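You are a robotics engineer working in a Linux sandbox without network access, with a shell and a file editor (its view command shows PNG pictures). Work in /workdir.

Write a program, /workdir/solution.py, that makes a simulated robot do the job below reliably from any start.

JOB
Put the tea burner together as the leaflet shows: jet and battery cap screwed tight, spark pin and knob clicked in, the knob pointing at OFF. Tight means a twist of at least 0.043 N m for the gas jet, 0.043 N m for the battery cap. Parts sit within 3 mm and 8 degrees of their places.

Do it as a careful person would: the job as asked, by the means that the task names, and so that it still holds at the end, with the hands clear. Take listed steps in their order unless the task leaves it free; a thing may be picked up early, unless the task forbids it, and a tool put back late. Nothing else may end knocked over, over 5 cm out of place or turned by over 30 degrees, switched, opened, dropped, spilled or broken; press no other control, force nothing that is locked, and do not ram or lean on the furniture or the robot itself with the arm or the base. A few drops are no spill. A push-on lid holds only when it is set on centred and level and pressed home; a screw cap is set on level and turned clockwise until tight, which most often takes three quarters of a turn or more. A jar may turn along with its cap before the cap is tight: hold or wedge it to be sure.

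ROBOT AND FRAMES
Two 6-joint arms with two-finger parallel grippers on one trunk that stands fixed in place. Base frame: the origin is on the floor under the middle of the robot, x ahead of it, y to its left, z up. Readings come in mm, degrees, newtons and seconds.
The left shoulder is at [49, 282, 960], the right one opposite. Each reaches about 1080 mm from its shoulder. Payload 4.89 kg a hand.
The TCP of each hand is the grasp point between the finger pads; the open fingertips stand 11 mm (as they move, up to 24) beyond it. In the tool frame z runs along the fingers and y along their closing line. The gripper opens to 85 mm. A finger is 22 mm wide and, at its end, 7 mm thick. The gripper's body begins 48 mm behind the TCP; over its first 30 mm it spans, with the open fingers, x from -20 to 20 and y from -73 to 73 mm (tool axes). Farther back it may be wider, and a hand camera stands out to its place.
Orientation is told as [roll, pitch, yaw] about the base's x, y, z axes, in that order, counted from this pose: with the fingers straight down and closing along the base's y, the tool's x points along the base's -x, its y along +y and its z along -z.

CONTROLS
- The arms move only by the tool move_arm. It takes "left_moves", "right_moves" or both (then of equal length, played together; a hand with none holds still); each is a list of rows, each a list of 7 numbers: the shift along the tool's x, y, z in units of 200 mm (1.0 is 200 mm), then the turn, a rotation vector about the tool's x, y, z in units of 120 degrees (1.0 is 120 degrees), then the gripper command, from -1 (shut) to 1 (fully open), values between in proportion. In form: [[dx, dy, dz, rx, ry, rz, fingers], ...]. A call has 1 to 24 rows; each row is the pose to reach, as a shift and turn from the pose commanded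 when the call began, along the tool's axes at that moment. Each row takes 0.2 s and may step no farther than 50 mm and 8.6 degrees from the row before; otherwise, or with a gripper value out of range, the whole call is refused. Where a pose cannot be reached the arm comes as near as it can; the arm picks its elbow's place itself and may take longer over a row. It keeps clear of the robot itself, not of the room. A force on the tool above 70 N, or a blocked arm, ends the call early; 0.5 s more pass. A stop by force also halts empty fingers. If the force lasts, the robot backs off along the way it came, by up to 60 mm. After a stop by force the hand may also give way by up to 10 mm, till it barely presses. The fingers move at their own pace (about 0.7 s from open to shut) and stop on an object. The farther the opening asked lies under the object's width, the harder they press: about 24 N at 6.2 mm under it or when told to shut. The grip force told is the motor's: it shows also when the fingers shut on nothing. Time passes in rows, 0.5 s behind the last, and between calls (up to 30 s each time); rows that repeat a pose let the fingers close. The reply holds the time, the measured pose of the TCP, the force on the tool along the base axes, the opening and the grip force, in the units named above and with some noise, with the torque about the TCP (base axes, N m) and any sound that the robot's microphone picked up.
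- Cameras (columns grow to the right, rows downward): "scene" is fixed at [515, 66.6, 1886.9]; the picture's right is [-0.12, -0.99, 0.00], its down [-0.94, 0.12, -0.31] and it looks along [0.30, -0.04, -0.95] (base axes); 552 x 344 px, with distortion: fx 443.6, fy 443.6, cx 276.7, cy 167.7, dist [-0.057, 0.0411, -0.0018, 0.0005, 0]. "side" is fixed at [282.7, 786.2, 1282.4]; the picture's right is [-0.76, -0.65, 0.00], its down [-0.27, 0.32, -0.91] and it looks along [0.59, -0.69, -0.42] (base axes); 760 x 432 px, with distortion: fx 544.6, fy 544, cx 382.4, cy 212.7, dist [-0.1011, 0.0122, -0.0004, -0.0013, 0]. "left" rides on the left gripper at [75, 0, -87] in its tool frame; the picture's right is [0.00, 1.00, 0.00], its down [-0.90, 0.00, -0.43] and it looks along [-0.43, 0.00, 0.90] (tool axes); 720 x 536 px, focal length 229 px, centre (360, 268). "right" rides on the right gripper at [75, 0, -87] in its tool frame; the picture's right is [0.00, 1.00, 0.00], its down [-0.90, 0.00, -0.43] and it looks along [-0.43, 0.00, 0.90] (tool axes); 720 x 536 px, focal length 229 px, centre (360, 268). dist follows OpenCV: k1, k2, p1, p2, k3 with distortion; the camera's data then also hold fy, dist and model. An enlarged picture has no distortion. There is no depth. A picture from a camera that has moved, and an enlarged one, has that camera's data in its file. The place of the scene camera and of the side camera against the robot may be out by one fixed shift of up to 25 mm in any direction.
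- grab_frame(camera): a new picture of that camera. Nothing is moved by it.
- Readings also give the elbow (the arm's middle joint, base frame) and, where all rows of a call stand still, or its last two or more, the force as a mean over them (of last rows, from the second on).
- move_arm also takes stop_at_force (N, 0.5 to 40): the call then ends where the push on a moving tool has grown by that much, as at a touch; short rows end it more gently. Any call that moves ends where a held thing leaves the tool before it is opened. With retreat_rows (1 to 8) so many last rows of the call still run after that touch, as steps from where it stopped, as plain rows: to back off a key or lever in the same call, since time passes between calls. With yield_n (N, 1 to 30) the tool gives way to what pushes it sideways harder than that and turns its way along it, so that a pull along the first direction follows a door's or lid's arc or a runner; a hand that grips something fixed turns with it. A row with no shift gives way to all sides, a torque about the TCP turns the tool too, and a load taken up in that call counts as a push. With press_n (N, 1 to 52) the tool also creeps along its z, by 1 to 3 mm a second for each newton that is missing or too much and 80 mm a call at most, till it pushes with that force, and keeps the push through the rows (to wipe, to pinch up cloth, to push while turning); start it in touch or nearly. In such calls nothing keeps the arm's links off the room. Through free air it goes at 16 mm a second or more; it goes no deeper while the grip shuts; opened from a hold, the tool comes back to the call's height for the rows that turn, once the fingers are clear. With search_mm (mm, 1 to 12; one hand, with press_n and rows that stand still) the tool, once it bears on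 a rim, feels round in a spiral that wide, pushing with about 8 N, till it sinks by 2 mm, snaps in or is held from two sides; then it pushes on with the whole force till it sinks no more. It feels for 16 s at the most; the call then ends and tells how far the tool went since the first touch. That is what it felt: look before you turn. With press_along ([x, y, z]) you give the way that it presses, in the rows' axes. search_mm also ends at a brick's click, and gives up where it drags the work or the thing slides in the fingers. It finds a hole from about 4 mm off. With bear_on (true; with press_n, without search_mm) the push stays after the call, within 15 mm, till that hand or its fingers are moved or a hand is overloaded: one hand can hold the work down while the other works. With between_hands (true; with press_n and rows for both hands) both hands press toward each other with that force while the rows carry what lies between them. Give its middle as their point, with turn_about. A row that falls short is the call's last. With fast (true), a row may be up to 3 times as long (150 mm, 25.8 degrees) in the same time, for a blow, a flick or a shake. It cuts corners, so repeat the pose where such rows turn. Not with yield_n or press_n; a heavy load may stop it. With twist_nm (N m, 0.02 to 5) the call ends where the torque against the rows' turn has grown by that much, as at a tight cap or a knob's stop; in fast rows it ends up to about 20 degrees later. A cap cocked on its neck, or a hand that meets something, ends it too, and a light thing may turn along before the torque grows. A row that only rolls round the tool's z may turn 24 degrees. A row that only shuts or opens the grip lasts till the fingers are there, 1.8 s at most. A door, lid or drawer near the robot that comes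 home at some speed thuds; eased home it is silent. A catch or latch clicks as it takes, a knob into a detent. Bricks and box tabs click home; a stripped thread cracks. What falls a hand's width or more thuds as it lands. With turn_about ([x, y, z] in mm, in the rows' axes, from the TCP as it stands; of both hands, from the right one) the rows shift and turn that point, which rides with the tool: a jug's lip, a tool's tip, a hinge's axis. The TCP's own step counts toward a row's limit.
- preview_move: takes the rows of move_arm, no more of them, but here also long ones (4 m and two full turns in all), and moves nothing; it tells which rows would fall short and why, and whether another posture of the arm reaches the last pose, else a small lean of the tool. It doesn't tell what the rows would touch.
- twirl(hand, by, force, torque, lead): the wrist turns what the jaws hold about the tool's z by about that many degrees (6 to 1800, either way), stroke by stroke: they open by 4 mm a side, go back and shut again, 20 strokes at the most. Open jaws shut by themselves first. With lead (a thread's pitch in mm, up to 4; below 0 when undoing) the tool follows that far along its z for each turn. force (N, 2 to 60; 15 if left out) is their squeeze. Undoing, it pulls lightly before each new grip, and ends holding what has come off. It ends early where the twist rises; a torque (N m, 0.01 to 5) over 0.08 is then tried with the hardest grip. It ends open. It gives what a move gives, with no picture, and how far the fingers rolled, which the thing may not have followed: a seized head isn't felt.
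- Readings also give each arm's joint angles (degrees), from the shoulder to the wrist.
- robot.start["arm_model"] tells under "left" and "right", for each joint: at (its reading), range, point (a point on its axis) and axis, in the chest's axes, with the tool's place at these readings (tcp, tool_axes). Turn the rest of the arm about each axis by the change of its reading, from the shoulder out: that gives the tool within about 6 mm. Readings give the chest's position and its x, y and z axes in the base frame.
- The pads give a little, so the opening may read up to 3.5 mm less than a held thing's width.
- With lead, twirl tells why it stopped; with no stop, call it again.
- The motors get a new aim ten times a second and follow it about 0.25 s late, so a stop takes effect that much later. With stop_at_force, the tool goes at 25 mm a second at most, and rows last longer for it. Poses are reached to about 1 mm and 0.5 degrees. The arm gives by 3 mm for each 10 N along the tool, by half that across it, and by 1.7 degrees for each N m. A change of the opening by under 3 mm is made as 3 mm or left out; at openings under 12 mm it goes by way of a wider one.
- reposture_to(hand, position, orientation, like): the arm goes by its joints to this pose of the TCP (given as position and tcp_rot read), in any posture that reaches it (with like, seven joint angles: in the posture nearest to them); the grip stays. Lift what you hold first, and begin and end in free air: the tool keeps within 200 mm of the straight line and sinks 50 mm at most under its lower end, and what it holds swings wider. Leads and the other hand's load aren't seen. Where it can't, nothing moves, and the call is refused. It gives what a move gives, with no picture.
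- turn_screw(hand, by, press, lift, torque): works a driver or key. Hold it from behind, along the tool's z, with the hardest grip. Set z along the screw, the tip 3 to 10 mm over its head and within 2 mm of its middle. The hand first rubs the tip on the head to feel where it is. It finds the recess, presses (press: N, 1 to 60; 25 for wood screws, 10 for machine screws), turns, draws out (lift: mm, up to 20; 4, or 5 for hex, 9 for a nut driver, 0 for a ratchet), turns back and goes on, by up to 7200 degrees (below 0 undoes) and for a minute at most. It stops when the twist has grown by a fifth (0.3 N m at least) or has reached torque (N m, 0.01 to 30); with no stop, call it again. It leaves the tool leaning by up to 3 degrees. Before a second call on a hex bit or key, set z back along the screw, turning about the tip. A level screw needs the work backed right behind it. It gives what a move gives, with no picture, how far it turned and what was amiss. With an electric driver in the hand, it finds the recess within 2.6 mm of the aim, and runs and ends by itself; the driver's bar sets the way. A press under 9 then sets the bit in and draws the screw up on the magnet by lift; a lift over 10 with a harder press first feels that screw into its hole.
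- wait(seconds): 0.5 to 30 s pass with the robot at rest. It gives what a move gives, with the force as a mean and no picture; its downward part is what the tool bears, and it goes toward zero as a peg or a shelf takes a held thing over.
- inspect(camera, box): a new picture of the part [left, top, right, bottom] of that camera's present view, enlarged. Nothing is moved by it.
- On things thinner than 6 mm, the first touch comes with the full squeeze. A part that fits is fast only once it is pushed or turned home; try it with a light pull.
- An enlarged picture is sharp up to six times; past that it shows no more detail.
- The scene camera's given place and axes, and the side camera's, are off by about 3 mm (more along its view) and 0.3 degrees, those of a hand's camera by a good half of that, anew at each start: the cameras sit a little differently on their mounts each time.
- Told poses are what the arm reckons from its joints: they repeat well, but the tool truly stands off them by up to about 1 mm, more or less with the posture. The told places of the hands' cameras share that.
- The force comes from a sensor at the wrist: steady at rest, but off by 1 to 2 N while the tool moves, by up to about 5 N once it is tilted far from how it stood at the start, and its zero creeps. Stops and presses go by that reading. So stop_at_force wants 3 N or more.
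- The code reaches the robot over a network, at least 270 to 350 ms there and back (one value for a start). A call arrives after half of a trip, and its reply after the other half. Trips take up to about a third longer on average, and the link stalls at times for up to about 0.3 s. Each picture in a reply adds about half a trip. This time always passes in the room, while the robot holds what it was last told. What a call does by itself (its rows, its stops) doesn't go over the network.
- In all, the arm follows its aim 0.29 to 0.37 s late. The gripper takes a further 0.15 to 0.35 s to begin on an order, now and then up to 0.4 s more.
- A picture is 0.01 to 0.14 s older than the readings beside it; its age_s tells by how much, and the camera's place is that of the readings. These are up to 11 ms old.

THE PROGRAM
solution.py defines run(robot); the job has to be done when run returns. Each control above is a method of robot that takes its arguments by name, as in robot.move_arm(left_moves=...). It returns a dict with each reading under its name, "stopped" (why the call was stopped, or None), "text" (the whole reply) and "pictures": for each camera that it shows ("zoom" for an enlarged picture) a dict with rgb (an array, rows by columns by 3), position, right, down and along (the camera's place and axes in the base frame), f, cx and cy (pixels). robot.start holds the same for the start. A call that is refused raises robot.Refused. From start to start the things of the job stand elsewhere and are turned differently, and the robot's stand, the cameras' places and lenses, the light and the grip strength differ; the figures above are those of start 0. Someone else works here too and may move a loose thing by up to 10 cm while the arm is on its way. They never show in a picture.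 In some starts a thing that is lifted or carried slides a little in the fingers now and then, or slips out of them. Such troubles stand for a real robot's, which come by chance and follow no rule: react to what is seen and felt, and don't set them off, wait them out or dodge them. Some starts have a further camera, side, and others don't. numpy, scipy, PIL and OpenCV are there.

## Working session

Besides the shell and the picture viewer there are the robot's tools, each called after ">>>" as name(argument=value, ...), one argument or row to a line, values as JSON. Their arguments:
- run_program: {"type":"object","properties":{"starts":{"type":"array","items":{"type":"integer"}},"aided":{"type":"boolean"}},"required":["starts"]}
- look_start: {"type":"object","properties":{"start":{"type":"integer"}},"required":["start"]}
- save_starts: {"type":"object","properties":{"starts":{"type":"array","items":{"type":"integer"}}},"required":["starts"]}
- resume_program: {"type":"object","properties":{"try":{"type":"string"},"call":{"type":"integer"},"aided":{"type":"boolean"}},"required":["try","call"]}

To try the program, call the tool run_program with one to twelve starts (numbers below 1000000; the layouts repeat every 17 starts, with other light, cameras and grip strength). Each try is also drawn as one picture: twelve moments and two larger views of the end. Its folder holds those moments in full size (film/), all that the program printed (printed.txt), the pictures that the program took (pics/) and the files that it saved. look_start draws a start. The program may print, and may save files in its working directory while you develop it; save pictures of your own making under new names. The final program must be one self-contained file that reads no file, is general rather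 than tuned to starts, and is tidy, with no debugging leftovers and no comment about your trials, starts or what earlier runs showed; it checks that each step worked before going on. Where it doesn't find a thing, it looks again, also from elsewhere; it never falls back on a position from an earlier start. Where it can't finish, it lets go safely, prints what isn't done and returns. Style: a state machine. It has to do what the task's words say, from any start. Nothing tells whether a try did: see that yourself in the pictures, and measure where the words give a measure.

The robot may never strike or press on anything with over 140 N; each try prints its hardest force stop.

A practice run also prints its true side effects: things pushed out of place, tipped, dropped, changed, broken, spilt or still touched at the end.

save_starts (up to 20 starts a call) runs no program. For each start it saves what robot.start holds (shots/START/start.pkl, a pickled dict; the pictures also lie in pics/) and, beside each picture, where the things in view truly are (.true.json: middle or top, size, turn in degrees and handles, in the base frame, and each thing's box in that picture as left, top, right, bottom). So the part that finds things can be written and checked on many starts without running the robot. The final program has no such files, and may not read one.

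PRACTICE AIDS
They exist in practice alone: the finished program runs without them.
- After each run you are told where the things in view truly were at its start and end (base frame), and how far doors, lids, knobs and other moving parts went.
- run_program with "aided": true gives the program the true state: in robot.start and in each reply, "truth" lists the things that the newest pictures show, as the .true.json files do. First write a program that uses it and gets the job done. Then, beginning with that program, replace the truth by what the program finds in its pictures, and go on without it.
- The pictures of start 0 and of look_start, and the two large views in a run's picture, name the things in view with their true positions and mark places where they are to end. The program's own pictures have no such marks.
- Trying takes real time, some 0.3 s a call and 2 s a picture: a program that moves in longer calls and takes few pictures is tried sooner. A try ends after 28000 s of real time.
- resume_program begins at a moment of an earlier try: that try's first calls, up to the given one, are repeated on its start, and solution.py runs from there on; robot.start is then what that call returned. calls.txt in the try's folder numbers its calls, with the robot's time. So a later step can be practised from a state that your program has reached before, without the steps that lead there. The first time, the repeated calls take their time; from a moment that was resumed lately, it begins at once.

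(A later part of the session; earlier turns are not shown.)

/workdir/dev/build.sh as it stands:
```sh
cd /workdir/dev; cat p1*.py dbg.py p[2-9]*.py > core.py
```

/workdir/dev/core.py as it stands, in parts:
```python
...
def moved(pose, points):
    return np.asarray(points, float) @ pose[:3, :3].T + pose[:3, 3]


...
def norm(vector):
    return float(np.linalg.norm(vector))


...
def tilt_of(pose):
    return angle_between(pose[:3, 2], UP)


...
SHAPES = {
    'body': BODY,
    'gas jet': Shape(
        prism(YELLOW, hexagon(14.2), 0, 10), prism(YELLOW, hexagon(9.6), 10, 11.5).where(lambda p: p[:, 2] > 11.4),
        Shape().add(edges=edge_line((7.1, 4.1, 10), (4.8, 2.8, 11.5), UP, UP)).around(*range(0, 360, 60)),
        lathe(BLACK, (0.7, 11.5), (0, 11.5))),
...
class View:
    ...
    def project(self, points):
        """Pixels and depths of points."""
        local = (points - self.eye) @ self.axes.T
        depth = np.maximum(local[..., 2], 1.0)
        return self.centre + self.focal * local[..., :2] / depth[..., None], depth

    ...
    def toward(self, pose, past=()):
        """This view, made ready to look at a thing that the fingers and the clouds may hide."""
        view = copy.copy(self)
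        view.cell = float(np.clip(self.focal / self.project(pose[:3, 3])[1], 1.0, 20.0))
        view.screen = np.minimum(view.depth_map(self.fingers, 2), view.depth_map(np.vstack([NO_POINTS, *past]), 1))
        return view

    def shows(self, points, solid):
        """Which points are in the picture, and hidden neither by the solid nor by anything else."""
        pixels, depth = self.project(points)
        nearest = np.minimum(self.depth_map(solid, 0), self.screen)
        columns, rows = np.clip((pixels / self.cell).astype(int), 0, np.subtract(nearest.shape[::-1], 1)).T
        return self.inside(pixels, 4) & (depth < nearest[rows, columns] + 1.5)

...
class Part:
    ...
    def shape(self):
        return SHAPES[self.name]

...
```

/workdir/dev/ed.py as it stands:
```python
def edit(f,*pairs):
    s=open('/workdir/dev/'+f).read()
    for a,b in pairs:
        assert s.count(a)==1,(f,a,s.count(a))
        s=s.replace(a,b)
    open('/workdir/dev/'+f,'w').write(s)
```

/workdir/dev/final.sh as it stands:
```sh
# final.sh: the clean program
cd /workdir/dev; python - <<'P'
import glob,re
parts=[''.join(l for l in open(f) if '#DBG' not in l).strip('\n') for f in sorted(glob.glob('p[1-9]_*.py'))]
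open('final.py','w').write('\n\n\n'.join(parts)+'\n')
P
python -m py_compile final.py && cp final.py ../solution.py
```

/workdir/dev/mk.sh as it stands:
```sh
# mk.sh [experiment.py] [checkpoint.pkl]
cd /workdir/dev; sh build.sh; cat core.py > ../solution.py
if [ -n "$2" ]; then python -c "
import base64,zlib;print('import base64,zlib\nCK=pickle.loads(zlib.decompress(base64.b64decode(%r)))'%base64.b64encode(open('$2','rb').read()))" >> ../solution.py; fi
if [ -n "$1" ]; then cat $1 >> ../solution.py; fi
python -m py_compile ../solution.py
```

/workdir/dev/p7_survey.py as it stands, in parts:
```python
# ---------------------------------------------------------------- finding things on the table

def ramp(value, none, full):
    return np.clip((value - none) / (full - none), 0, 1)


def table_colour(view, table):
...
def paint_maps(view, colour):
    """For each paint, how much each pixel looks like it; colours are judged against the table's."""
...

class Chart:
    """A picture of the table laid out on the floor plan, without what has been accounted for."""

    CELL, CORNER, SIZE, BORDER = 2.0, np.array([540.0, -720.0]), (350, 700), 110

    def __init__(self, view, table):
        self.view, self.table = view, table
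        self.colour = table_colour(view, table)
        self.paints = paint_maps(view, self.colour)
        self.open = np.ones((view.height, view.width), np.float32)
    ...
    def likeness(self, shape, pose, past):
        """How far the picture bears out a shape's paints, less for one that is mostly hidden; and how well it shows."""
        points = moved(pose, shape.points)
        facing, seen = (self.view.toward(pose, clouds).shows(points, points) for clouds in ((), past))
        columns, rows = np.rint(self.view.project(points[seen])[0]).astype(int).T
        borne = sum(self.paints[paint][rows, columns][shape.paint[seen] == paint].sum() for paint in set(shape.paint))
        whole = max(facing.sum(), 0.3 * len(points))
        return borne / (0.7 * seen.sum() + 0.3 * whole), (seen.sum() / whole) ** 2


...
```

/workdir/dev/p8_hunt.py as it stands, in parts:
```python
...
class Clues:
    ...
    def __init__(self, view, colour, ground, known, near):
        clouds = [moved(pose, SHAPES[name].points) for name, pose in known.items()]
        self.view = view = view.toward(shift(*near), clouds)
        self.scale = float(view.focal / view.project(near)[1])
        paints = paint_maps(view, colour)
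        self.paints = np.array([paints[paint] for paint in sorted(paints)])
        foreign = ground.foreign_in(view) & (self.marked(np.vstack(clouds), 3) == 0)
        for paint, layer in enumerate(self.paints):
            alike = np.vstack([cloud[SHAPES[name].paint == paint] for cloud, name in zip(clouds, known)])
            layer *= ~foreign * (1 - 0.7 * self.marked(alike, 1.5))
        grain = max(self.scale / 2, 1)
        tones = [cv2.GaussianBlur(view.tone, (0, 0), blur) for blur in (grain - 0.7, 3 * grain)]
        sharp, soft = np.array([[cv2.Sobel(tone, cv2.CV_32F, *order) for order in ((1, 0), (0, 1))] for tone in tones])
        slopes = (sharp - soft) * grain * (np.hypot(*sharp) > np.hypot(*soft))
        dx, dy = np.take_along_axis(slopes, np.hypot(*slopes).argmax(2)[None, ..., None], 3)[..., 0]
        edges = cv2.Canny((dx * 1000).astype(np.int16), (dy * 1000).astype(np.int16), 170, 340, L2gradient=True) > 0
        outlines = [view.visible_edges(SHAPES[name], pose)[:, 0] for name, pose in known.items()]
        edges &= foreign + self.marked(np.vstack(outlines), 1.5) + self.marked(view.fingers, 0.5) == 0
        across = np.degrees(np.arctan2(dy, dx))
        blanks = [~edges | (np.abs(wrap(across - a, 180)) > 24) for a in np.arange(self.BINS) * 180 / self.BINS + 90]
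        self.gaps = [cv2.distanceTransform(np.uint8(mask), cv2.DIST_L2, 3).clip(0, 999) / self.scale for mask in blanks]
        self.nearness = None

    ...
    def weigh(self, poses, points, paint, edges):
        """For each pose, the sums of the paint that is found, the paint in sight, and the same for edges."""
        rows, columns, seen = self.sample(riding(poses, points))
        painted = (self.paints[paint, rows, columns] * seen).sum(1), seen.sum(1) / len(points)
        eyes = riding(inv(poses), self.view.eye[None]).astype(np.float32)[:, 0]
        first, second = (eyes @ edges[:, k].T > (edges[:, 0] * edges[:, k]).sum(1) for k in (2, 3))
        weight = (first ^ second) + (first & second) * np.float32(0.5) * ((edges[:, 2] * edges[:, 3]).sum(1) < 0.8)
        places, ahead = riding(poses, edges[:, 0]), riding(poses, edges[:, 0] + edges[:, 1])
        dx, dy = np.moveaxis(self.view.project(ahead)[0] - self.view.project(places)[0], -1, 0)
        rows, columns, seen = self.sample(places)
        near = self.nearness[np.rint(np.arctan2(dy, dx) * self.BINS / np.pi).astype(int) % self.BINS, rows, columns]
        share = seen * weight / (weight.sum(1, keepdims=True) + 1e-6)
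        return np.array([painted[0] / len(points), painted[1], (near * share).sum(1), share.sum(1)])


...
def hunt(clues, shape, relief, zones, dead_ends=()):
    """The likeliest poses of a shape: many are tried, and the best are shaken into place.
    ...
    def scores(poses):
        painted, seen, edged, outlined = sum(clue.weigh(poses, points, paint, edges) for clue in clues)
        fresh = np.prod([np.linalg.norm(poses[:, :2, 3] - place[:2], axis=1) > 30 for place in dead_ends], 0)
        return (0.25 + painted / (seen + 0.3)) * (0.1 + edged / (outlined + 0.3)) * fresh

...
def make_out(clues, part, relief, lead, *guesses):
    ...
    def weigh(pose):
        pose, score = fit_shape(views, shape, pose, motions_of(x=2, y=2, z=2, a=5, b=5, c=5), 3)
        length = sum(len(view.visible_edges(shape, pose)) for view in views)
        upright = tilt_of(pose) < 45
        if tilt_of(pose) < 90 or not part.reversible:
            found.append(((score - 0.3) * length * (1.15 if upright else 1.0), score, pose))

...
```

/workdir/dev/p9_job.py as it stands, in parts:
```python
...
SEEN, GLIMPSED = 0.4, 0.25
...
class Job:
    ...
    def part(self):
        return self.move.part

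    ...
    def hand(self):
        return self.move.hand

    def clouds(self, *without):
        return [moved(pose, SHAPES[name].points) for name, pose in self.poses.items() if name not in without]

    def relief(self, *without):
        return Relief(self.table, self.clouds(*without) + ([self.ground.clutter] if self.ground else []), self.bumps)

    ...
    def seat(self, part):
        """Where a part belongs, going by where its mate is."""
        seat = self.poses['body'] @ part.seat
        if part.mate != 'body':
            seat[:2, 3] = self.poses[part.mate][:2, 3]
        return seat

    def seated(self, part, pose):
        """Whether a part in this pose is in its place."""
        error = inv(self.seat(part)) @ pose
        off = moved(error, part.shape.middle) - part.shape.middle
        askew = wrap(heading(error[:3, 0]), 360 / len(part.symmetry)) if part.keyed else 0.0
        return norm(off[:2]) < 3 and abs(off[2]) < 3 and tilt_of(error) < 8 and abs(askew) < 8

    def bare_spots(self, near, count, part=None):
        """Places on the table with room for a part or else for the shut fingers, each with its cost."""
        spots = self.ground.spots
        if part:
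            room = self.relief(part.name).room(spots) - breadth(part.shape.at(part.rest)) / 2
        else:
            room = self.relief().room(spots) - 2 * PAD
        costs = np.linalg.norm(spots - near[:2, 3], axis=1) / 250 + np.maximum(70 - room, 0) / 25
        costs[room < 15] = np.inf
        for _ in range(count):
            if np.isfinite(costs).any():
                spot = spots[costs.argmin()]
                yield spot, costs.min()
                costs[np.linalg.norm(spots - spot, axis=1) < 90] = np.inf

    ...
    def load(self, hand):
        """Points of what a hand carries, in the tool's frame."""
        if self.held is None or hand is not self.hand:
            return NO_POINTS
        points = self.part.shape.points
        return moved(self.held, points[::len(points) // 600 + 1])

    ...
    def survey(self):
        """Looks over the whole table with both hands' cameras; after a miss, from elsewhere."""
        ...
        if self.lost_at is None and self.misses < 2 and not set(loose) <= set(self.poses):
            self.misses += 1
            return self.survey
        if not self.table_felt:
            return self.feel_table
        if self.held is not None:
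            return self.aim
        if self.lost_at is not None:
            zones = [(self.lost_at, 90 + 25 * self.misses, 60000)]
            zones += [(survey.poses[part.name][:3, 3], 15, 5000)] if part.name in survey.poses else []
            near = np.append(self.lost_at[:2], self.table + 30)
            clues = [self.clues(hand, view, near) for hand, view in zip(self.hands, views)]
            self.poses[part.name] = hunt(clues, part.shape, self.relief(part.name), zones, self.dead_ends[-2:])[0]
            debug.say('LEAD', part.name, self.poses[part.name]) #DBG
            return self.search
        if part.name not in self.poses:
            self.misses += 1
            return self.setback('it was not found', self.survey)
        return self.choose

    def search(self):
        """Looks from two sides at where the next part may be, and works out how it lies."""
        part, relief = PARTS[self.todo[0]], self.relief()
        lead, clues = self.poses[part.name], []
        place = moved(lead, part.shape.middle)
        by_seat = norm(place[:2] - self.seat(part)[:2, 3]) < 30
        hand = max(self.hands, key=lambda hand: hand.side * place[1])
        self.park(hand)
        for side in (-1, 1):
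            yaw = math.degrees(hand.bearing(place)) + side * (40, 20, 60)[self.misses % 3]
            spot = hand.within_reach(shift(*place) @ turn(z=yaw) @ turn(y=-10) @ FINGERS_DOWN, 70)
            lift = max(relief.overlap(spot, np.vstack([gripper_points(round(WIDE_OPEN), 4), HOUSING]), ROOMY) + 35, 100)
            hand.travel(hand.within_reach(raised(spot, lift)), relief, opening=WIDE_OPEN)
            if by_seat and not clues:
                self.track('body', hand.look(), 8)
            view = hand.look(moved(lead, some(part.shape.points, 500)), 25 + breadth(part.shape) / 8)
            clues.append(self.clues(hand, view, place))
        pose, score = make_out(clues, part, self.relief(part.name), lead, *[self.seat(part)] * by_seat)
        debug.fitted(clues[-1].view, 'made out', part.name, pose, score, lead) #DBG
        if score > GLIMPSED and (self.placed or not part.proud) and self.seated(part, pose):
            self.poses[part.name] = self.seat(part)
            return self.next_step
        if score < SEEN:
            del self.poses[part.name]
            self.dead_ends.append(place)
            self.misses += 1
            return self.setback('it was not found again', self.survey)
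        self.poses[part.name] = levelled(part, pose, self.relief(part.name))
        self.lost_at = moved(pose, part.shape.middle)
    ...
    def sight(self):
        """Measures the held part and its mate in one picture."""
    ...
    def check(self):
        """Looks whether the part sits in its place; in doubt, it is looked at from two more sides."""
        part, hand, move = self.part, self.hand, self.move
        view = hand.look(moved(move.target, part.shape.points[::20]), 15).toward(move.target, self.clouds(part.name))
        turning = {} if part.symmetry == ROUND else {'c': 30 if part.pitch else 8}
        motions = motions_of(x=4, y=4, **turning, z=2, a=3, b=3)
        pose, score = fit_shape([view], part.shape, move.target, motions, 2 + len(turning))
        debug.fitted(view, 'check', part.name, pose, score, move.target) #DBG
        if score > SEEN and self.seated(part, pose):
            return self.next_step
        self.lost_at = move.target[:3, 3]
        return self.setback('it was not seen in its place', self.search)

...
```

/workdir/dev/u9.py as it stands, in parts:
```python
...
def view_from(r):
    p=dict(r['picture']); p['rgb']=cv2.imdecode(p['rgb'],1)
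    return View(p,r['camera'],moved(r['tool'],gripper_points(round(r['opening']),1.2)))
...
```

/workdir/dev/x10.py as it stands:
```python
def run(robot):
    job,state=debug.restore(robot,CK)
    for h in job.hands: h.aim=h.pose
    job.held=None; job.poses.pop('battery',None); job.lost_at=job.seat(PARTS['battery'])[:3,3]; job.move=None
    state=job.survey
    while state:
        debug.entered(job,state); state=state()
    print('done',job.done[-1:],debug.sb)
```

```bash
cd /workdir/dev; cat t18.py; sed -n 1,40p hb.py
```

```text
from dr import *
sel=sys.argv[1:]
for r in drops():
    if len(r['V'])<4 or (sel and not any(r['id'].startswith(s) or s in r['name'] for s in sel)): continue
    t=r['truth']; name=r['name']; S=SHAPES[name]; known={k:v for k,v in r['poses'].items() if k!=name}
    G=ground_of('019_start'+r['id'][:2]); rel=Relief(r['table'],[moved(p,SHAPES[n].points) for n,p in known.items()])
    col=[table_colour(v,r['table']) for v in r['V'][:2]]; t0=time.time()
    at=(r['tool']@r['held'])[:3,3]
    C=[Clues(v,c,G,known,np.array([*at[:2],r['table']+30])) for v,c in zip(r['V'],col)]
    lead=hunt(C,S,rel,[(at,90,60000)])[0]; e1=norm(moved(lead,S.middle)-t['centre'])
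    if e1>20: lead=shift(*np.array(t['centre'])-S.middle+5)
    c=col[r['views'][2]['hand']=='right']
    p,s=make_out([Clues(v,c,G,known,moved(lead,S.middle)) for v in r['V'][2:]],PARTS[name],rel,lead)
    print(r['id'],'%-12s'%name,'t%3d'%t['tilt'],'| lead %3d | %4.1f/%3d %.2f'%(e1,norm(moved(p,S.middle)-t['centre']),tilt_of(p),s),'%.0fs'%(time.time()-t0),flush=True)
    cv2.imwrite('/tmp/h_%s.jpg'%r['id'],over(r['V'][2],[(S,p)],380)); pickle.dump(p,open('/tmp/h_%s.pkl'%r['id'],'wb'))
"""hunt benchmark on recorded drops: hb.py 0|1"""
from dr import *
import zlib,re,types
def load(run,n):
    ck=pickle.loads(zlib.decompress(open('/workdir/runs/%s/ck_%03d.pkl'%(run,n),'rb').read()))
    return debug.restore(types.SimpleNamespace(start={}),ck)[0]
def cases():
    for r in drops():
        if len(r['V'])<4: continue
        name=r['name']; known={k:v for k,v in r['poses'].items() if k!=name}
        yield r['id'],name,r['truth'],known,ground_of('019_start'+r['id'][:2]),r['table'],r['V'][:2],(r['tool']@r['held'])[:3,3]
    for f in sorted(glob.glob('/workdir/runs/02[1-9]*/log.txt')+glob.glob('/workdir/runs/03*/log.txt')):
        run=f.split('/')[3]; last=None
        for m in re.finditer(r'^ *(\d+) +[\d.]+ LEAD (.*?) \[',open(f).read(),re.M):
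            n=int(m[1]); name=m[2]
            if name==last: continue
            last=name
            try: job=load(run,n); R=[pickle.load(open('/workdir/runs/%s/view_%03d.pkl'%(run,k),'rb')) for k in (n-1,n)]
            except Exception as e: continue
            t=R[1]['truth'].get({'trivet':'tea pan trivet'}.get(name,name))
            if t is None: continue
            yield run[:3]+run[9:]+'_%d'%n,name,t,{k:v for k,v in job.poses.items() if k!=name},job.ground,job.table,[view_of(r) for r in R],job.lost_at
if __name__=='__main__':
    debug.say=lambda *a:None; bad=[]; N=0; t0=time.time()
    for k,(id,name,t,known,G,table,V,at) in enumerate(cases()):
        if k%2!=int(sys.argv[1]): continue
        S=SHAPES[name]; rel=Relief(table,[moved(p,SHAPES[n].points) for n,p in known.items()])
        C=[Clues(v,table_colour(v,table),G,known,np.array([*at[:2],table+30])) for v in V]
        L=hunt(C,S,rel,[(at,90,60000)]); e=[norm(moved(p,S.middle)-t['centre']) for p in L]; N+=1
        if e[0]>15: bad.append('%s %s z%d d%d e%s'%(id,name,t['centre'][2],norm((at-t['centre'])[:2]),np.round(e).astype(int).tolist()))
    print(len(bad),'of',N,'%.0fs'%(time.time()-t0)); print('\n'.join(bad))
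```

```bash
cd /workdir/dev; python - <<'P'
from ed import edit
edit('p7_survey.py',('''class Chart:
''','''def painted(view, paints, shape, pose):
    """How many of a shape's points show their paint in a picture, and how many are in sight."""
    points = moved(pose, shape.points)
    seen = view.shows(points, points)
    columns, rows = np.rint(view.project(points[seen])[0]).astype(int).T
    return sum(paints[paint][rows, columns][shape.paint[seen] == paint].sum() for paint in set(shape.paint)), seen.sum()


class Chart:
'''),('''        points = moved(pose, shape.points)
        facing, seen = (self.view.toward(pose, clouds).shows(points, points) for clouds in ((), past))
        columns, rows = np.rint(self.view.project(points[seen])[0]).astype(int).T
        borne = sum(self.paints[paint][rows, columns][shape.paint[seen] == paint].sum() for paint in set(shape.paint))
        whole = max(facing.sum(), 0.3 * len(points))
        return borne / (0.7 * seen.sum() + 0.3 * whole), (seen.sum() / whole) ** 2
''','''        views = [self.view.toward(pose, clouds) for clouds in ((), past)]
        (_, facing), (borne, seen) = (painted(view, self.paints, shape, pose) for view in views)
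        whole = max(facing, 0.3 * len(shape.points))
        return borne / (0.7 * seen + 0.3 * whole), (seen / whole) ** 2
'''))
P
awk 'length>120' p*.py | grep -v DBG; sh build.sh
cat > u13.py <<'P'
from u9 import *
import collections
D=collections.defaultdict(list); k=int(sys.argv[1]); i=0
for run in sorted(glob.glob('/workdir/runs/02[3-9]_*')+glob.glob('/workdir/runs/03[0136]_*')):
    i+=1
    if i%2!=k: continue
    for f in sorted(glob.glob(run+'/view_*.pkl')):
        r=pickle.load(open(f,'rb')); n=r['n']; F=[x for x in r['fits'] if x[0] in('check','made out')]
        if not F: continue
        job=None
        for m in range(n,n-9,-1):
            try: job=load(run.split('/')[-1],m); break
            except Exception: pass
        if job is None or not job.colours: continue
        lab,name,p,s,_=F[0]; v=view_from(r).toward(p,job.clouds(name))
        b,t=painted(v,paint_maps(v,job.colours[r['hand']]),SHAPES[name],p)
        T=r['truth'].get({'trivet':'tea pan trivet'}.get(name,name)); e=norm(moved(p,SHAPES[name].middle)-T['centre']) if T else -1
        D[lab,name].append((b/max(t,1),s,e,run[-11:],n))
pickle.dump(dict(D),open('/tmp/pp%d.pkl'%k,'wb'))
P
(OMP_NUM_THREADS=1 python u13.py 0 & OMP_NUM_THREADS=1 python u13.py 1; wait); python - <<'P'
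import pickle,numpy as np,collections
D=collections.defaultdict(list)
for k in(0,1):
    for a,b in pickle.load(open('/tmp/pp%d.pkl'%k,'rb')).items(): D[a]+=b
for a in sorted(D):
    L=sorted(D[a]); print(a,len(L),'med %.2f'%np.median([x[0] for x in L]),' '.join('%.2f/%.2f/e%d'%x[:3] for x in L[:4 if a[0]=='check' else 12]))
P
```

```text
('check', 'battery') 24 med 0.59 0.56/0.92/e1 0.57/0.87/e1 0.57/0.90/e1 0.57/0.91/e1
('check', 'battery cap') 23 med 0.90 0.85/0.83/e1 0.87/0.80/e2 0.87/0.81/e1 0.88/0.82/e1
('check', 'burner cap') 26 med 0.92 0.83/0.81/e1 0.87/0.70/e1 0.89/0.92/e1 0.89/0.90/e1
('check', 'burner cup') 27 med 0.95 0.90/0.71/e1 0.93/0.70/e0 0.93/0.70/e0 0.93/0.73/e1
('check', 'drip ring') 29 med 1.00 0.98/0.71/e3 0.98/0.70/e1 0.98/0.71/e2 0.99/0.72/e1
('check', 'flame ring') 26 med 0.94 0.92/0.85/e1 0.93/0.84/e1 0.93/0.79/e0 0.93/0.86/e0
('check', 'gas jet') 30 med 0.94 0.89/0.83/e0 0.90/0.93/e1 0.90/0.84/e1 0.91/0.85/e1
('check', 'gas knob') 37 med 0.91 0.80/0.86/e1 0.81/0.88/e1 0.83/0.93/e1 0.84/0.89/e1
('check', 'knob collar') 26 med 0.83 0.81/0.91/e0 0.82/0.92/e1 0.82/0.87/e1 0.82/0.88/e2
('check', 'pan support') 26 med 0.87 0.83/0.53/e1 0.84/0.56/e0 0.84/0.64/e1 0.84/0.55/e0
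('check', 'spark pin') 27 med 0.99 0.93/0.49/e1 0.96/0.66/e1 0.97/0.89/e1 0.97/0.83/e0
('check', 'trivet') 26 med 0.90 0.82/0.63/e1 0.82/0.71/e0 0.83/0.73/e0 0.84/0.70/e1
('made out', 'battery') 32 med 0.01 0.00/0.00/e-1 0.00/0.00/e-1 0.00/0.18/e1455 0.00/0.21/e1028 0.00/0.24/e1120 0.00/0.24/e-1 0.00/0.29/e1106 0.00/0.33/e896 0.00/0.37/e1131 0.00/0.50/e-1 0.00/0.57/e-1 0.00/0.59/e-1
('made out', 'battery cap') 8 med 0.90 0.80/0.61/e1 0.87/0.72/e0 0.90/0.59/e1 0.90/0.64/e0 0.90/0.71/e1 0.90/0.65/e0 0.92/0.73/e0 0.92/0.70/e0
('made out', 'burner cap') 11 med 0.98 0.91/0.85/e1 0.93/0.76/e0 0.95/0.80/e0 0.96/0.81/e0 0.98/0.77/e0 0.98/0.75/e0 0.98/0.83/e1 0.99/0.79/e1 0.99/0.81/e1 0.99/0.81/e0 1.00/0.78/e1
('made out', 'burner cup') 17 med 0.74 0.00/0.00/e492 0.00/0.66/e454 0.21/0.15/e321 0.66/0.60/e0 0.68/0.76/e0 0.69/0.63/e0 0.71/0.74/e0 0.72/0.76/e0 0.74/0.71/e1 0.76/0.80/e1 0.76/0.75/e0 0.83/0.77/e0
('made out', 'drip ring') 7 med 0.94 0.90/0.76/e0 0.92/0.63/e0 0.93/0.61/e1 0.94/0.57/e1 0.94/0.68/e2 0.99/0.56/e1 0.99/0.53/e1
('made out', 'flame ring') 6 med 0.94 0.92/0.75/e0 0.92/0.78/e0 0.92/0.83/e1 0.95/0.77/e0 0.96/0.82/e1 0.96/0.75/e0
('made out', 'gas jet') 29 med 0.93 0.73/0.78/e4 0.77/0.83/e4 0.85/0.68/e1 0.87/0.78/e1 0.88/0.70/e0 0.89/0.69/e1 0.89/0.72/e1 0.89/0.75/e0 0.91/0.78/e0 0.91/0.72/e0 0.92/0.70/e1 0.93/0.73/e0
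('made out', 'gas knob') 14 med 0.91 0.87/0.71/e0 0.90/0.73/e1 0.90/0.60/e1 0.91/0.75/e1 0.91/0.75/e1 0.91/0.75/e1 0.91/0.75/e1 0.91/0.76/e1 0.91/0.73/e1 0.92/0.75/e1 0.92/0.75/e1 0.93/0.74/e0
('made out', 'knob collar') 4 med 0.92 0.92/0.73/e0 0.92/0.71/e0 0.93/0.76/e0 0.94/0.72/e0
('made out', 'pan support') 6 med 0.83 0.82/0.45/e0 0.83/0.46/e1 0.83/0.43/e2 0.83/0.48/e0 0.84/0.52/e1 0.89/0.53/e1
('made out', 'spark pin') 4 med 0.73 0.69/0.72/e1 0.70/0.79/e0 0.76/0.85/e1 0.79/0.79/e1
('made out', 'trivet') 8 med 0.55 0.52/0.42/e2 0.53/0.52/e0 0.54/0.48/e1 0.55/0.46/e0 0.55/0.50/e0 0.55/0.47/e0 0.55/0.45/e0 0.59/0.50/e0
```

```bash
cd /workdir/dev; python - <<'P'
from ed import edit
edit('p7_survey.py',('''# ---------------------------------------------------------------- finding things on the table

''','''# ---------------------------------------------------------------- finding things on the table

PAINTED = 0.3


'''))
edit('p8_hunt.py',('''        paints = paint_maps(view, colour)
        self.paints = np.array([paints[paint] for paint in sorted(paints)])
''','''        self.all_paints = paint_maps(view, colour)
        self.paints = np.array([self.all_paints[paint] for paint in sorted(self.all_paints)])
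'''),('''        upright = tilt_of(pose) < 45
        if tilt_of(pose) < 90 or not part.reversible:
''','''        borne, seen = np.sum([painted(clue.view, clue.all_paints, shape, pose) for clue in clues], 0)
        upright = tilt_of(pose) < 45
        if borne > PAINTED * seen and (tilt_of(pose) < 90 or not part.reversible):
'''),('''        painted = (self.paints[paint, rows, columns] * seen).sum(1), seen.sum(1) / len(points)
''','''        paints = (self.paints[paint, rows, columns] * seen).mean(1), seen.mean(1)
'''),('''np.array([painted[0] / len(points), painted[1], (near''','''np.array([*paints, (near'''),
('''        painted, seen, edged, outlined = sum(''','''        borne, seen, edged, outlined = sum('''),('(0.25 + painted / (seen','(0.25 + borne / (seen'))
edit('p9_job.py',('''        if score > SEEN and self.seated(part, pose):
            return self.next_step
''','''        borne, seen = painted(view, paint_maps(view, self.colours[hand.name]), part.shape, pose)
        if score > SEEN and borne > PAINTED * seen and self.seated(part, pose):
            return self.next_step
'''),('''        if score > GLIMPSED and (self.placed or not part.proud) and self.seated(part, pose):
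''','''        if score > (GLIMPSED if self.placed else SEEN) and (self.placed or not part.proud) and self.seated(part, pose):
'''))
P
awk 'length>120' p*.py | grep -v DBG; sh mk.sh x10.py ../runs/033_start201/ck_224.pkl; (OMP_NUM_THREADS=1 timeout 500 python t18.py 2>&1 | cut -c1-70 > /tmp/t18.txt); cat /tmp/t18.txt | awk '{printf "%s ;",$0} NR%2==0{print ""}'
```

```text
25_01 gas jet      t  0 | lead   0 |  0.6/  1 0.75 16s ;25_02 drip ring    t  7 | lead   2 |  1.4/  7 0.57 16s ;
25_03 spark pin    t 90 | lead   2 |  2.1/ 89 0.75 16s ;25_04 burner cup   t 58 | lead   2 |  0.8/ 58 0.65 16s ;
25_05 flame ring   t  0 | lead   1 |  0.3/  0 0.78 16s ;25_07 pan support  t  0 | lead   2 |  1.5/  0 0.59 17s ;
25_08 trivet       t  0 | lead   4 |  1.3/  0 0.58 16s ;25_09 knob collar  t  0 | lead   2 |  0.8/  0 0.76 17s ;
25_10 gas knob     t  0 | lead   2 |  0.9/  0 0.83 17s ;25_11 battery      t112 | lead   1 |  0.4/113 0.81 17s ;
26_01 gas jet      t 90 | lead   1 |  1.5/ 89 0.67 15s ;26_02 drip ring    t 24 | lead   7 |  1.3/ 24 0.67 16s ;
26_03 spark pin    t 90 | lead   3 |  1.5/ 90 0.66 16s ;26_05 flame ring   t  0 | lead   6 |  0.8/  0 0.82 16s ;
26_06 burner cap   t  0 | lead   2 |  1.2/  0 0.90 17s ;26_07 pan support  t  0 | lead   3 |  1.5/  0 0.55 16s ;
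26_08 trivet       t  0 | lead   9 |  0.6/  0 0.52 16s ;26_09 knob collar  t  0 | lead   3 |  0.9/  0 0.80 17s ;
26_10 gas knob     t  0 | lead   5 |  1.0/  0 0.77 17s ;26_11 battery      t 90 | lead   4 |  1.0/ 90 0.72 17s ;
26_12 battery cap  t180 | lead   2 |  0.7/179 0.76 18s ;27_01 gas jet      t 90 | lead   2 |  2.0/ 92 0.56 17s ;
27_02 drip ring    t 19 | lead  16 |  1.8/ 18 0.68 18s ;27_03 spark pin    t 90 | lead  10 |  0.5/ 89 0.81 17s ;
27_05 flame ring   t  7 | lead   1 |  1.0/  7 0.81 17s ;27_06 burner cap   t  0 | lead   3 |  1.6/  0 0.82 17s ;
27_07 pan support  t 34 | lead   0 |  0.4/ 32 0.46 18s ;27_08 trivet       t 10 | lead  10 |  0.8/  9 0.51 17s ;
27_09 knob collar  t180 | lead   2 |  1.4/  0 0.78 16s ;31_01 gas jet      t  0 | lead   2 |  0.8/  1 0.80 16s ;
```

>>> resume_program(
  try="032_start201",
  call=366,
)

```text
start 201: the program ran to its end; ended at 1430 s after 118 calls; force stops 0; side effects: none; picture: runs/038_start201/film.png
truly, at the start (base frame, mm): tea burner body middle [859.0, -174.0, 785.0], turned -89.0 degrees; drip ring middle [1018.0, -501.0, 748.0], turned -138.0 degrees; burner cup middle [816.0, -350.0, 756.0], turned -134.0 degrees; flame ring middle [692.0, -495.0, 748.0], turned -143.0 degrees; burner cap middle [829.0, -445.0, 746.0], turned -94.0 degrees; pan support middle [927.0, 235.0, 772.0], turned -82.0 degrees; tea pan trivet middle [697.0, 191.0, 750.0], turned -93.0 degrees; knob collar middle [794.0, -564.0, 744.0], turned -28.0 degrees; battery middle [681.0, -25.0, 765.0], turned 43.0 degrees; gas jet middle [692.0, -424.0, 746.0], turned 103.0 degrees; spark pin middle [852.0, 57.0, 745.0], turned 158.0 degrees; gas knob middle [984.0, -13.0, 753.0], turned 41.0 degrees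; battery cap middle [871.0, -10.0, 752.0], turned -176.0 degrees; parts block middle [799.0, 79.0, 751.0], turned -106.0 degrees
truly, at the end (base frame, mm): tea burner body middle [837.0, -149.0, 785.0], turned -97.0 degrees; drip ring middle [860.0, -152.0, 818.0], turned -97.0 degrees; burner cup middle [860.0, -151.0, 830.0], turned -81.0 degrees; flame ring middle [860.0, -151.0, 848.0], turned -83.0 degrees; burner cap middle [860.0, -151.0, 856.0], turned -86.0 degrees; pan support middle [859.0, -151.0, 842.0], turned -97.0 degrees; tea pan trivet middle [860.0, -151.0, 877.0], turned 173.0 degrees; knob collar middle [720.0, -194.0, 814.0], turned -21.0 degrees; battery middle [736.0, -69.0, 807.0], turned 71.0 degrees; gas knob middle [720.0, -194.0, 832.0], turned -98.0 degrees; battery cap middle [871.0, -10.0, 752.0], turned -176.0 degrees
Stopped at the battery: no grip on it is free. Not done: battery, battery cap.
done ['gas knob'] ['233 battery: not found again', '242 battery: not found again', '251 battery: not found again', '260 battery: not found again', '269 battery: not found again', '278 battery: not found again', '287 battery: not found again', '296 battery: not found again', '305 battery: not found again', '314 battery: not found again', '323 battery: not found again', '332 battery: not found again', '341 battery: no grip on is fr']
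```

```bash
cd /workdir/dev; grep -E "LEAD|MADE|WIDE" ../runs/038_start201/log.txt | cut -c1-150 | head -12
```

```text
228 951.2 LEAD battery [967.9 -279.0 747.4 | yaw -52.1 tilt 29.5]
233 975.8 MADE OUT battery [967.9 -279.0 747.4 | yaw -52.1 tilt 29.5] 0.00 moved [0.0, 0.0, 0.0] turn [-0.0, 0.0, 0.0]
237 989.6 LEAD battery [842.4 -282.4 743.7 | yaw -78.0 tilt 24.7]
242 1014.5 MADE OUT battery [842.4 -282.4 743.7 | yaw -78.0 tilt 24.7] 0.00 moved [0.0, 0.0, 0.0] turn [0.0, 0.0, -0.0]
246 1027.9 LEAD battery [970.8 -171.7 780.6 | yaw -70.7 tilt 141.8]
251 1051.2 MADE OUT battery [970.8 -171.7 780.6 | yaw -70.7 tilt 141.8] 0.00 moved [0.0, 0.0, 0.0] turn [0.0, 0.0, -0.0]
255 1064.0 LEAD battery [1186.6 7.0 754.7 | yaw -117.7 tilt 52.4]
260 1088.9 MADE OUT battery [1186.6 7.0 754.7 | yaw -117.7 tilt 52.4] 0.00 moved [0.0, 0.0, 0.0] turn [0.0, 0.0, 0.0]
264 1103.2 LEAD battery [1192.2 20.7 776.6 | yaw 112.0 tilt 129.1]
269 1128.0 MADE OUT battery [1192.2 20.7 776.6 | yaw 112.0 tilt 129.1] 0.00 moved [0.0, 0.0, 0.0] turn [0.0, 0.0, -0.0]
273 1141.8 LEAD battery [867.2 -272.7 786.1 | yaw -164.4 tilt 153.8]
278 1168.6 MADE OUT battery [867.2 -272.7 786.1 | yaw -164.4 tilt 153.8] 0.00 moved [0.0, 0.0, 0.0] turn [-0.0, 0.0, 0.0]
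```

```bash
cd /workdir/dev; python - <<'P'
from ed import edit
edit('p9_job.py',('''            zones = [(self.lost_at, 90 + 25 * self.misses, 60000)]
            zones += [(survey.poses[part.name][:3, 3], 15, 5000)] if part.name in survey.poses else []
            near = np.append(self.lost_at[:2], self.table + 30)
            clues = [self.clues(hand, view, near) for hand, view in zip(self.hands, views)]
            self.poses[part.name] = hunt(clues, part.shape, self.relief(part.name), zones, self.dead_ends[-2:])[0]
''','''            self.poses[part.name] = self.lead(part, survey)
'''),('''    def bare_spots(self''','''    def by_seat(self, part, place):
        return norm(place[:2] - self.seat(part)[:2, 3]) < 50

    def lead(self, part, survey):
        """Where to look closer for a lost part; the second guess at one lost over its seat is that it fell in."""
        if len(self.dead_ends) == 1 and self.by_seat(part, self.lost_at):
            return self.seat(part)
        zones = [(self.lost_at, 90 + 25 * self.misses, 60000)]
        zones += [(survey.poses[part.name][:3, 3], 15, 5000)] if part.name in survey.poses else []
        near = np.append(self.lost_at[:2], self.table + 30)
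        clues = [self.clues(hand, chart.view, near) for hand, chart in zip(self.hands, survey.charts)]
        return hunt(clues, part.shape, self.relief(part.name), zones, self.dead_ends[-2:])[0]

    def bare_spots(self'''),('''        by_seat = norm(place[:2] - self.seat(part)[:2, 3]) < 30
''','''        by_seat = self.by_seat(part, place)
'''))
P
awk 'length>120' p*.py | grep -v DBG; sh mk.sh x10.py ../runs/033_start201/ck_224.pkl
```

```text
(no output)
```

>>> resume_program(
  try="032_start201",
  call=366,
)

```text
start 201: the program ran to its end; ended at 1094 s after 49 calls; force stops 0; side effects: none; picture: runs/039_start201/film.png
truly, at the start (base frame, mm): tea burner body middle [859.0, -174.0, 785.0], turned -89.0 degrees; drip ring middle [1018.0, -501.0, 748.0], turned -138.0 degrees; burner cup middle [816.0, -350.0, 756.0], turned -134.0 degrees; flame ring middle [692.0, -495.0, 748.0], turned -143.0 degrees; burner cap middle [829.0, -445.0, 746.0], turned -94.0 degrees; pan support middle [927.0, 235.0, 772.0], turned -82.0 degrees; tea pan trivet middle [697.0, 191.0, 750.0], turned -93.0 degrees; knob collar middle [794.0, -564.0, 744.0], turned -28.0 degrees; battery middle [681.0, -25.0, 765.0], turned 43.0 degrees; gas jet middle [692.0, -424.0, 746.0], turned 103.0 degrees; spark pin middle [852.0, 57.0, 745.0], turned 158.0 degrees; gas knob middle [984.0, -13.0, 753.0], turned 41.0 degrees; battery cap middle [871.0, -10.0, 752.0], turned -176.0 degrees; parts block middle [799.0, 79.0, 751.0], turned -106.0 degrees
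truly, at the end (base frame, mm): tea burner body middle [837.0, -149.0, 785.0], turned -97.0 degrees; drip ring middle [860.0, -152.0, 818.0], turned -97.0 degrees; burner cup middle [860.0, -151.0, 830.0], turned -81.0 degrees; flame ring middle [860.0, -151.0, 848.0], turned -83.0 degrees; burner cap middle [860.0, -151.0, 856.0], turned -86.0 degrees; pan support middle [859.0, -151.0, 842.0], turned -97.0 degrees; tea pan trivet middle [860.0, -151.0, 877.0], turned 173.0 degrees; knob collar middle [720.0, -194.0, 814.0], turned -21.0 degrees; battery middle [736.0, -69.0, 807.0], turned 71.0 degrees; gas knob middle [720.0, -194.0, 832.0], turned -98.0 degrees; battery cap middle [736.0, -70.0, 826.0], turned 26.0 degrees
The tea burner is put together.
done ['battery cap'] ['233 battery: not found again']
```

```bash
cd /workdir/dev; grep -E "spark pin|PRESSED|LOWERED" ../runs/037_start201/log.txt | grep -v SURVEY | cut -c1-170 | tail -22 | head -14; grep -E "PRESSED" ../runs/03[0137]_*/log.txt | awk '{print $5,$6,$7,$8}' | tr '\n' ';' | cut -c1-1500
```

```text
112 304.0 PLAN spark pin 25.20 left VIA w 10 26 pick [854.7 59.2 765.2 | yaw -112.3 tilt 180.0] spare 53 roll -83 place [762.1 322.1 765.2 | yaw -135.0 tilt 180.0] spare 
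114 310.3 SEEN spark pin [845.1 38.9 744.5 | yaw 68.1 tilt 90.0] 0.88 moved [-1.1, 0.5, 0.0] turn [-0.0, -0.0, 0.4]
119 321.8 LOWERED True height -1.08 off [0.4, 0.2]
121 324.7 SETBACK spark pin it had to be gripped anew -> choose
122 324.7 PLAN spark pin 15.50 left final w 10 26 pick [770.8 330.8 763.9 | yaw -135.0 tilt 126.0] spare 42 roll -20 place [898.3 -169.6 845.5 | yaw 166.4 tilt 144.0] spa
124 329.3 SEEN spark pin [745.6 307.3 744.5 | yaw 45.1 tilt 90.0] 0.89 moved [-0.7, 1.1, 0.0] turn [-0.0, -0.0, 0.1]
128 338.5 HELD spark pin [917.9 -174.0 831.9 | yaw -13.3 tilt 0.8] 0.87 moved [-0.0, 0.0, -0.5] turn [-0.2, -0.7, 0.0]
131 343.3 LOWERED True height 5.79 off [0.5, -0.3]
132 347.4 PRESSED height -0.31 snap
135 350.4 CHECK spark pin [917.2 -173.2 810.9 | yaw -13.3 tilt 0.4] 0.80 moved [-0.7, -0.0, 0.1] turn [0.1, 0.4, 0.0]
141 362.0 MADE OUT spark pin [919.2 -173.6 807.2 | yaw 1.5 tilt 0.1] 0.63 moved [1.4, -0.4, -3.6] turn [0.1, 0.1, -0.2]
156 403.3 LOWERED True height 0.13 off [0.4, -0.4]
179 453.5 LOWERED True height -0.02 off [0.7, -0.5]
202 503.2 LOWERED True height -0.09 off [-0.3, 0.0]
-5.73 snap  ;-0.67 snap  ;height -0.49 snap ;-0.29 snap  ;-6.28 snap  ;1.33 snap  ;height -5.07 snap ;-0.36 snap  ;-2.77 snap  ;0.18 snap  ;height -0.15 snap ;-1.12 snap  ;-2.57 snap  ;-0.99 snap  ;height -0.14 snap ;0.30 snap  ;-1.40 snap  ;-0.35 snap  ;-5.59 snap  ;0.55 snap  ;-0.31 snap  ;-0.30 snap  ;-5.56 snap  ;0.75 snap  ;-1.91 snap  ;0.14 snap  ;
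```

```bash
cd /workdir/dev; mkdir -p old/v33; cp p*.py old/v33/; sh final.sh; grep -n "debug\|DBG" ../solution.py; awk 'length>120' ../solution.py; wc -l ../solution.py; python -m pyflakes ../solution.py 2>&1 | head
```

```text
1962 ../solution.py
python3.13: No module named pyflakes
```

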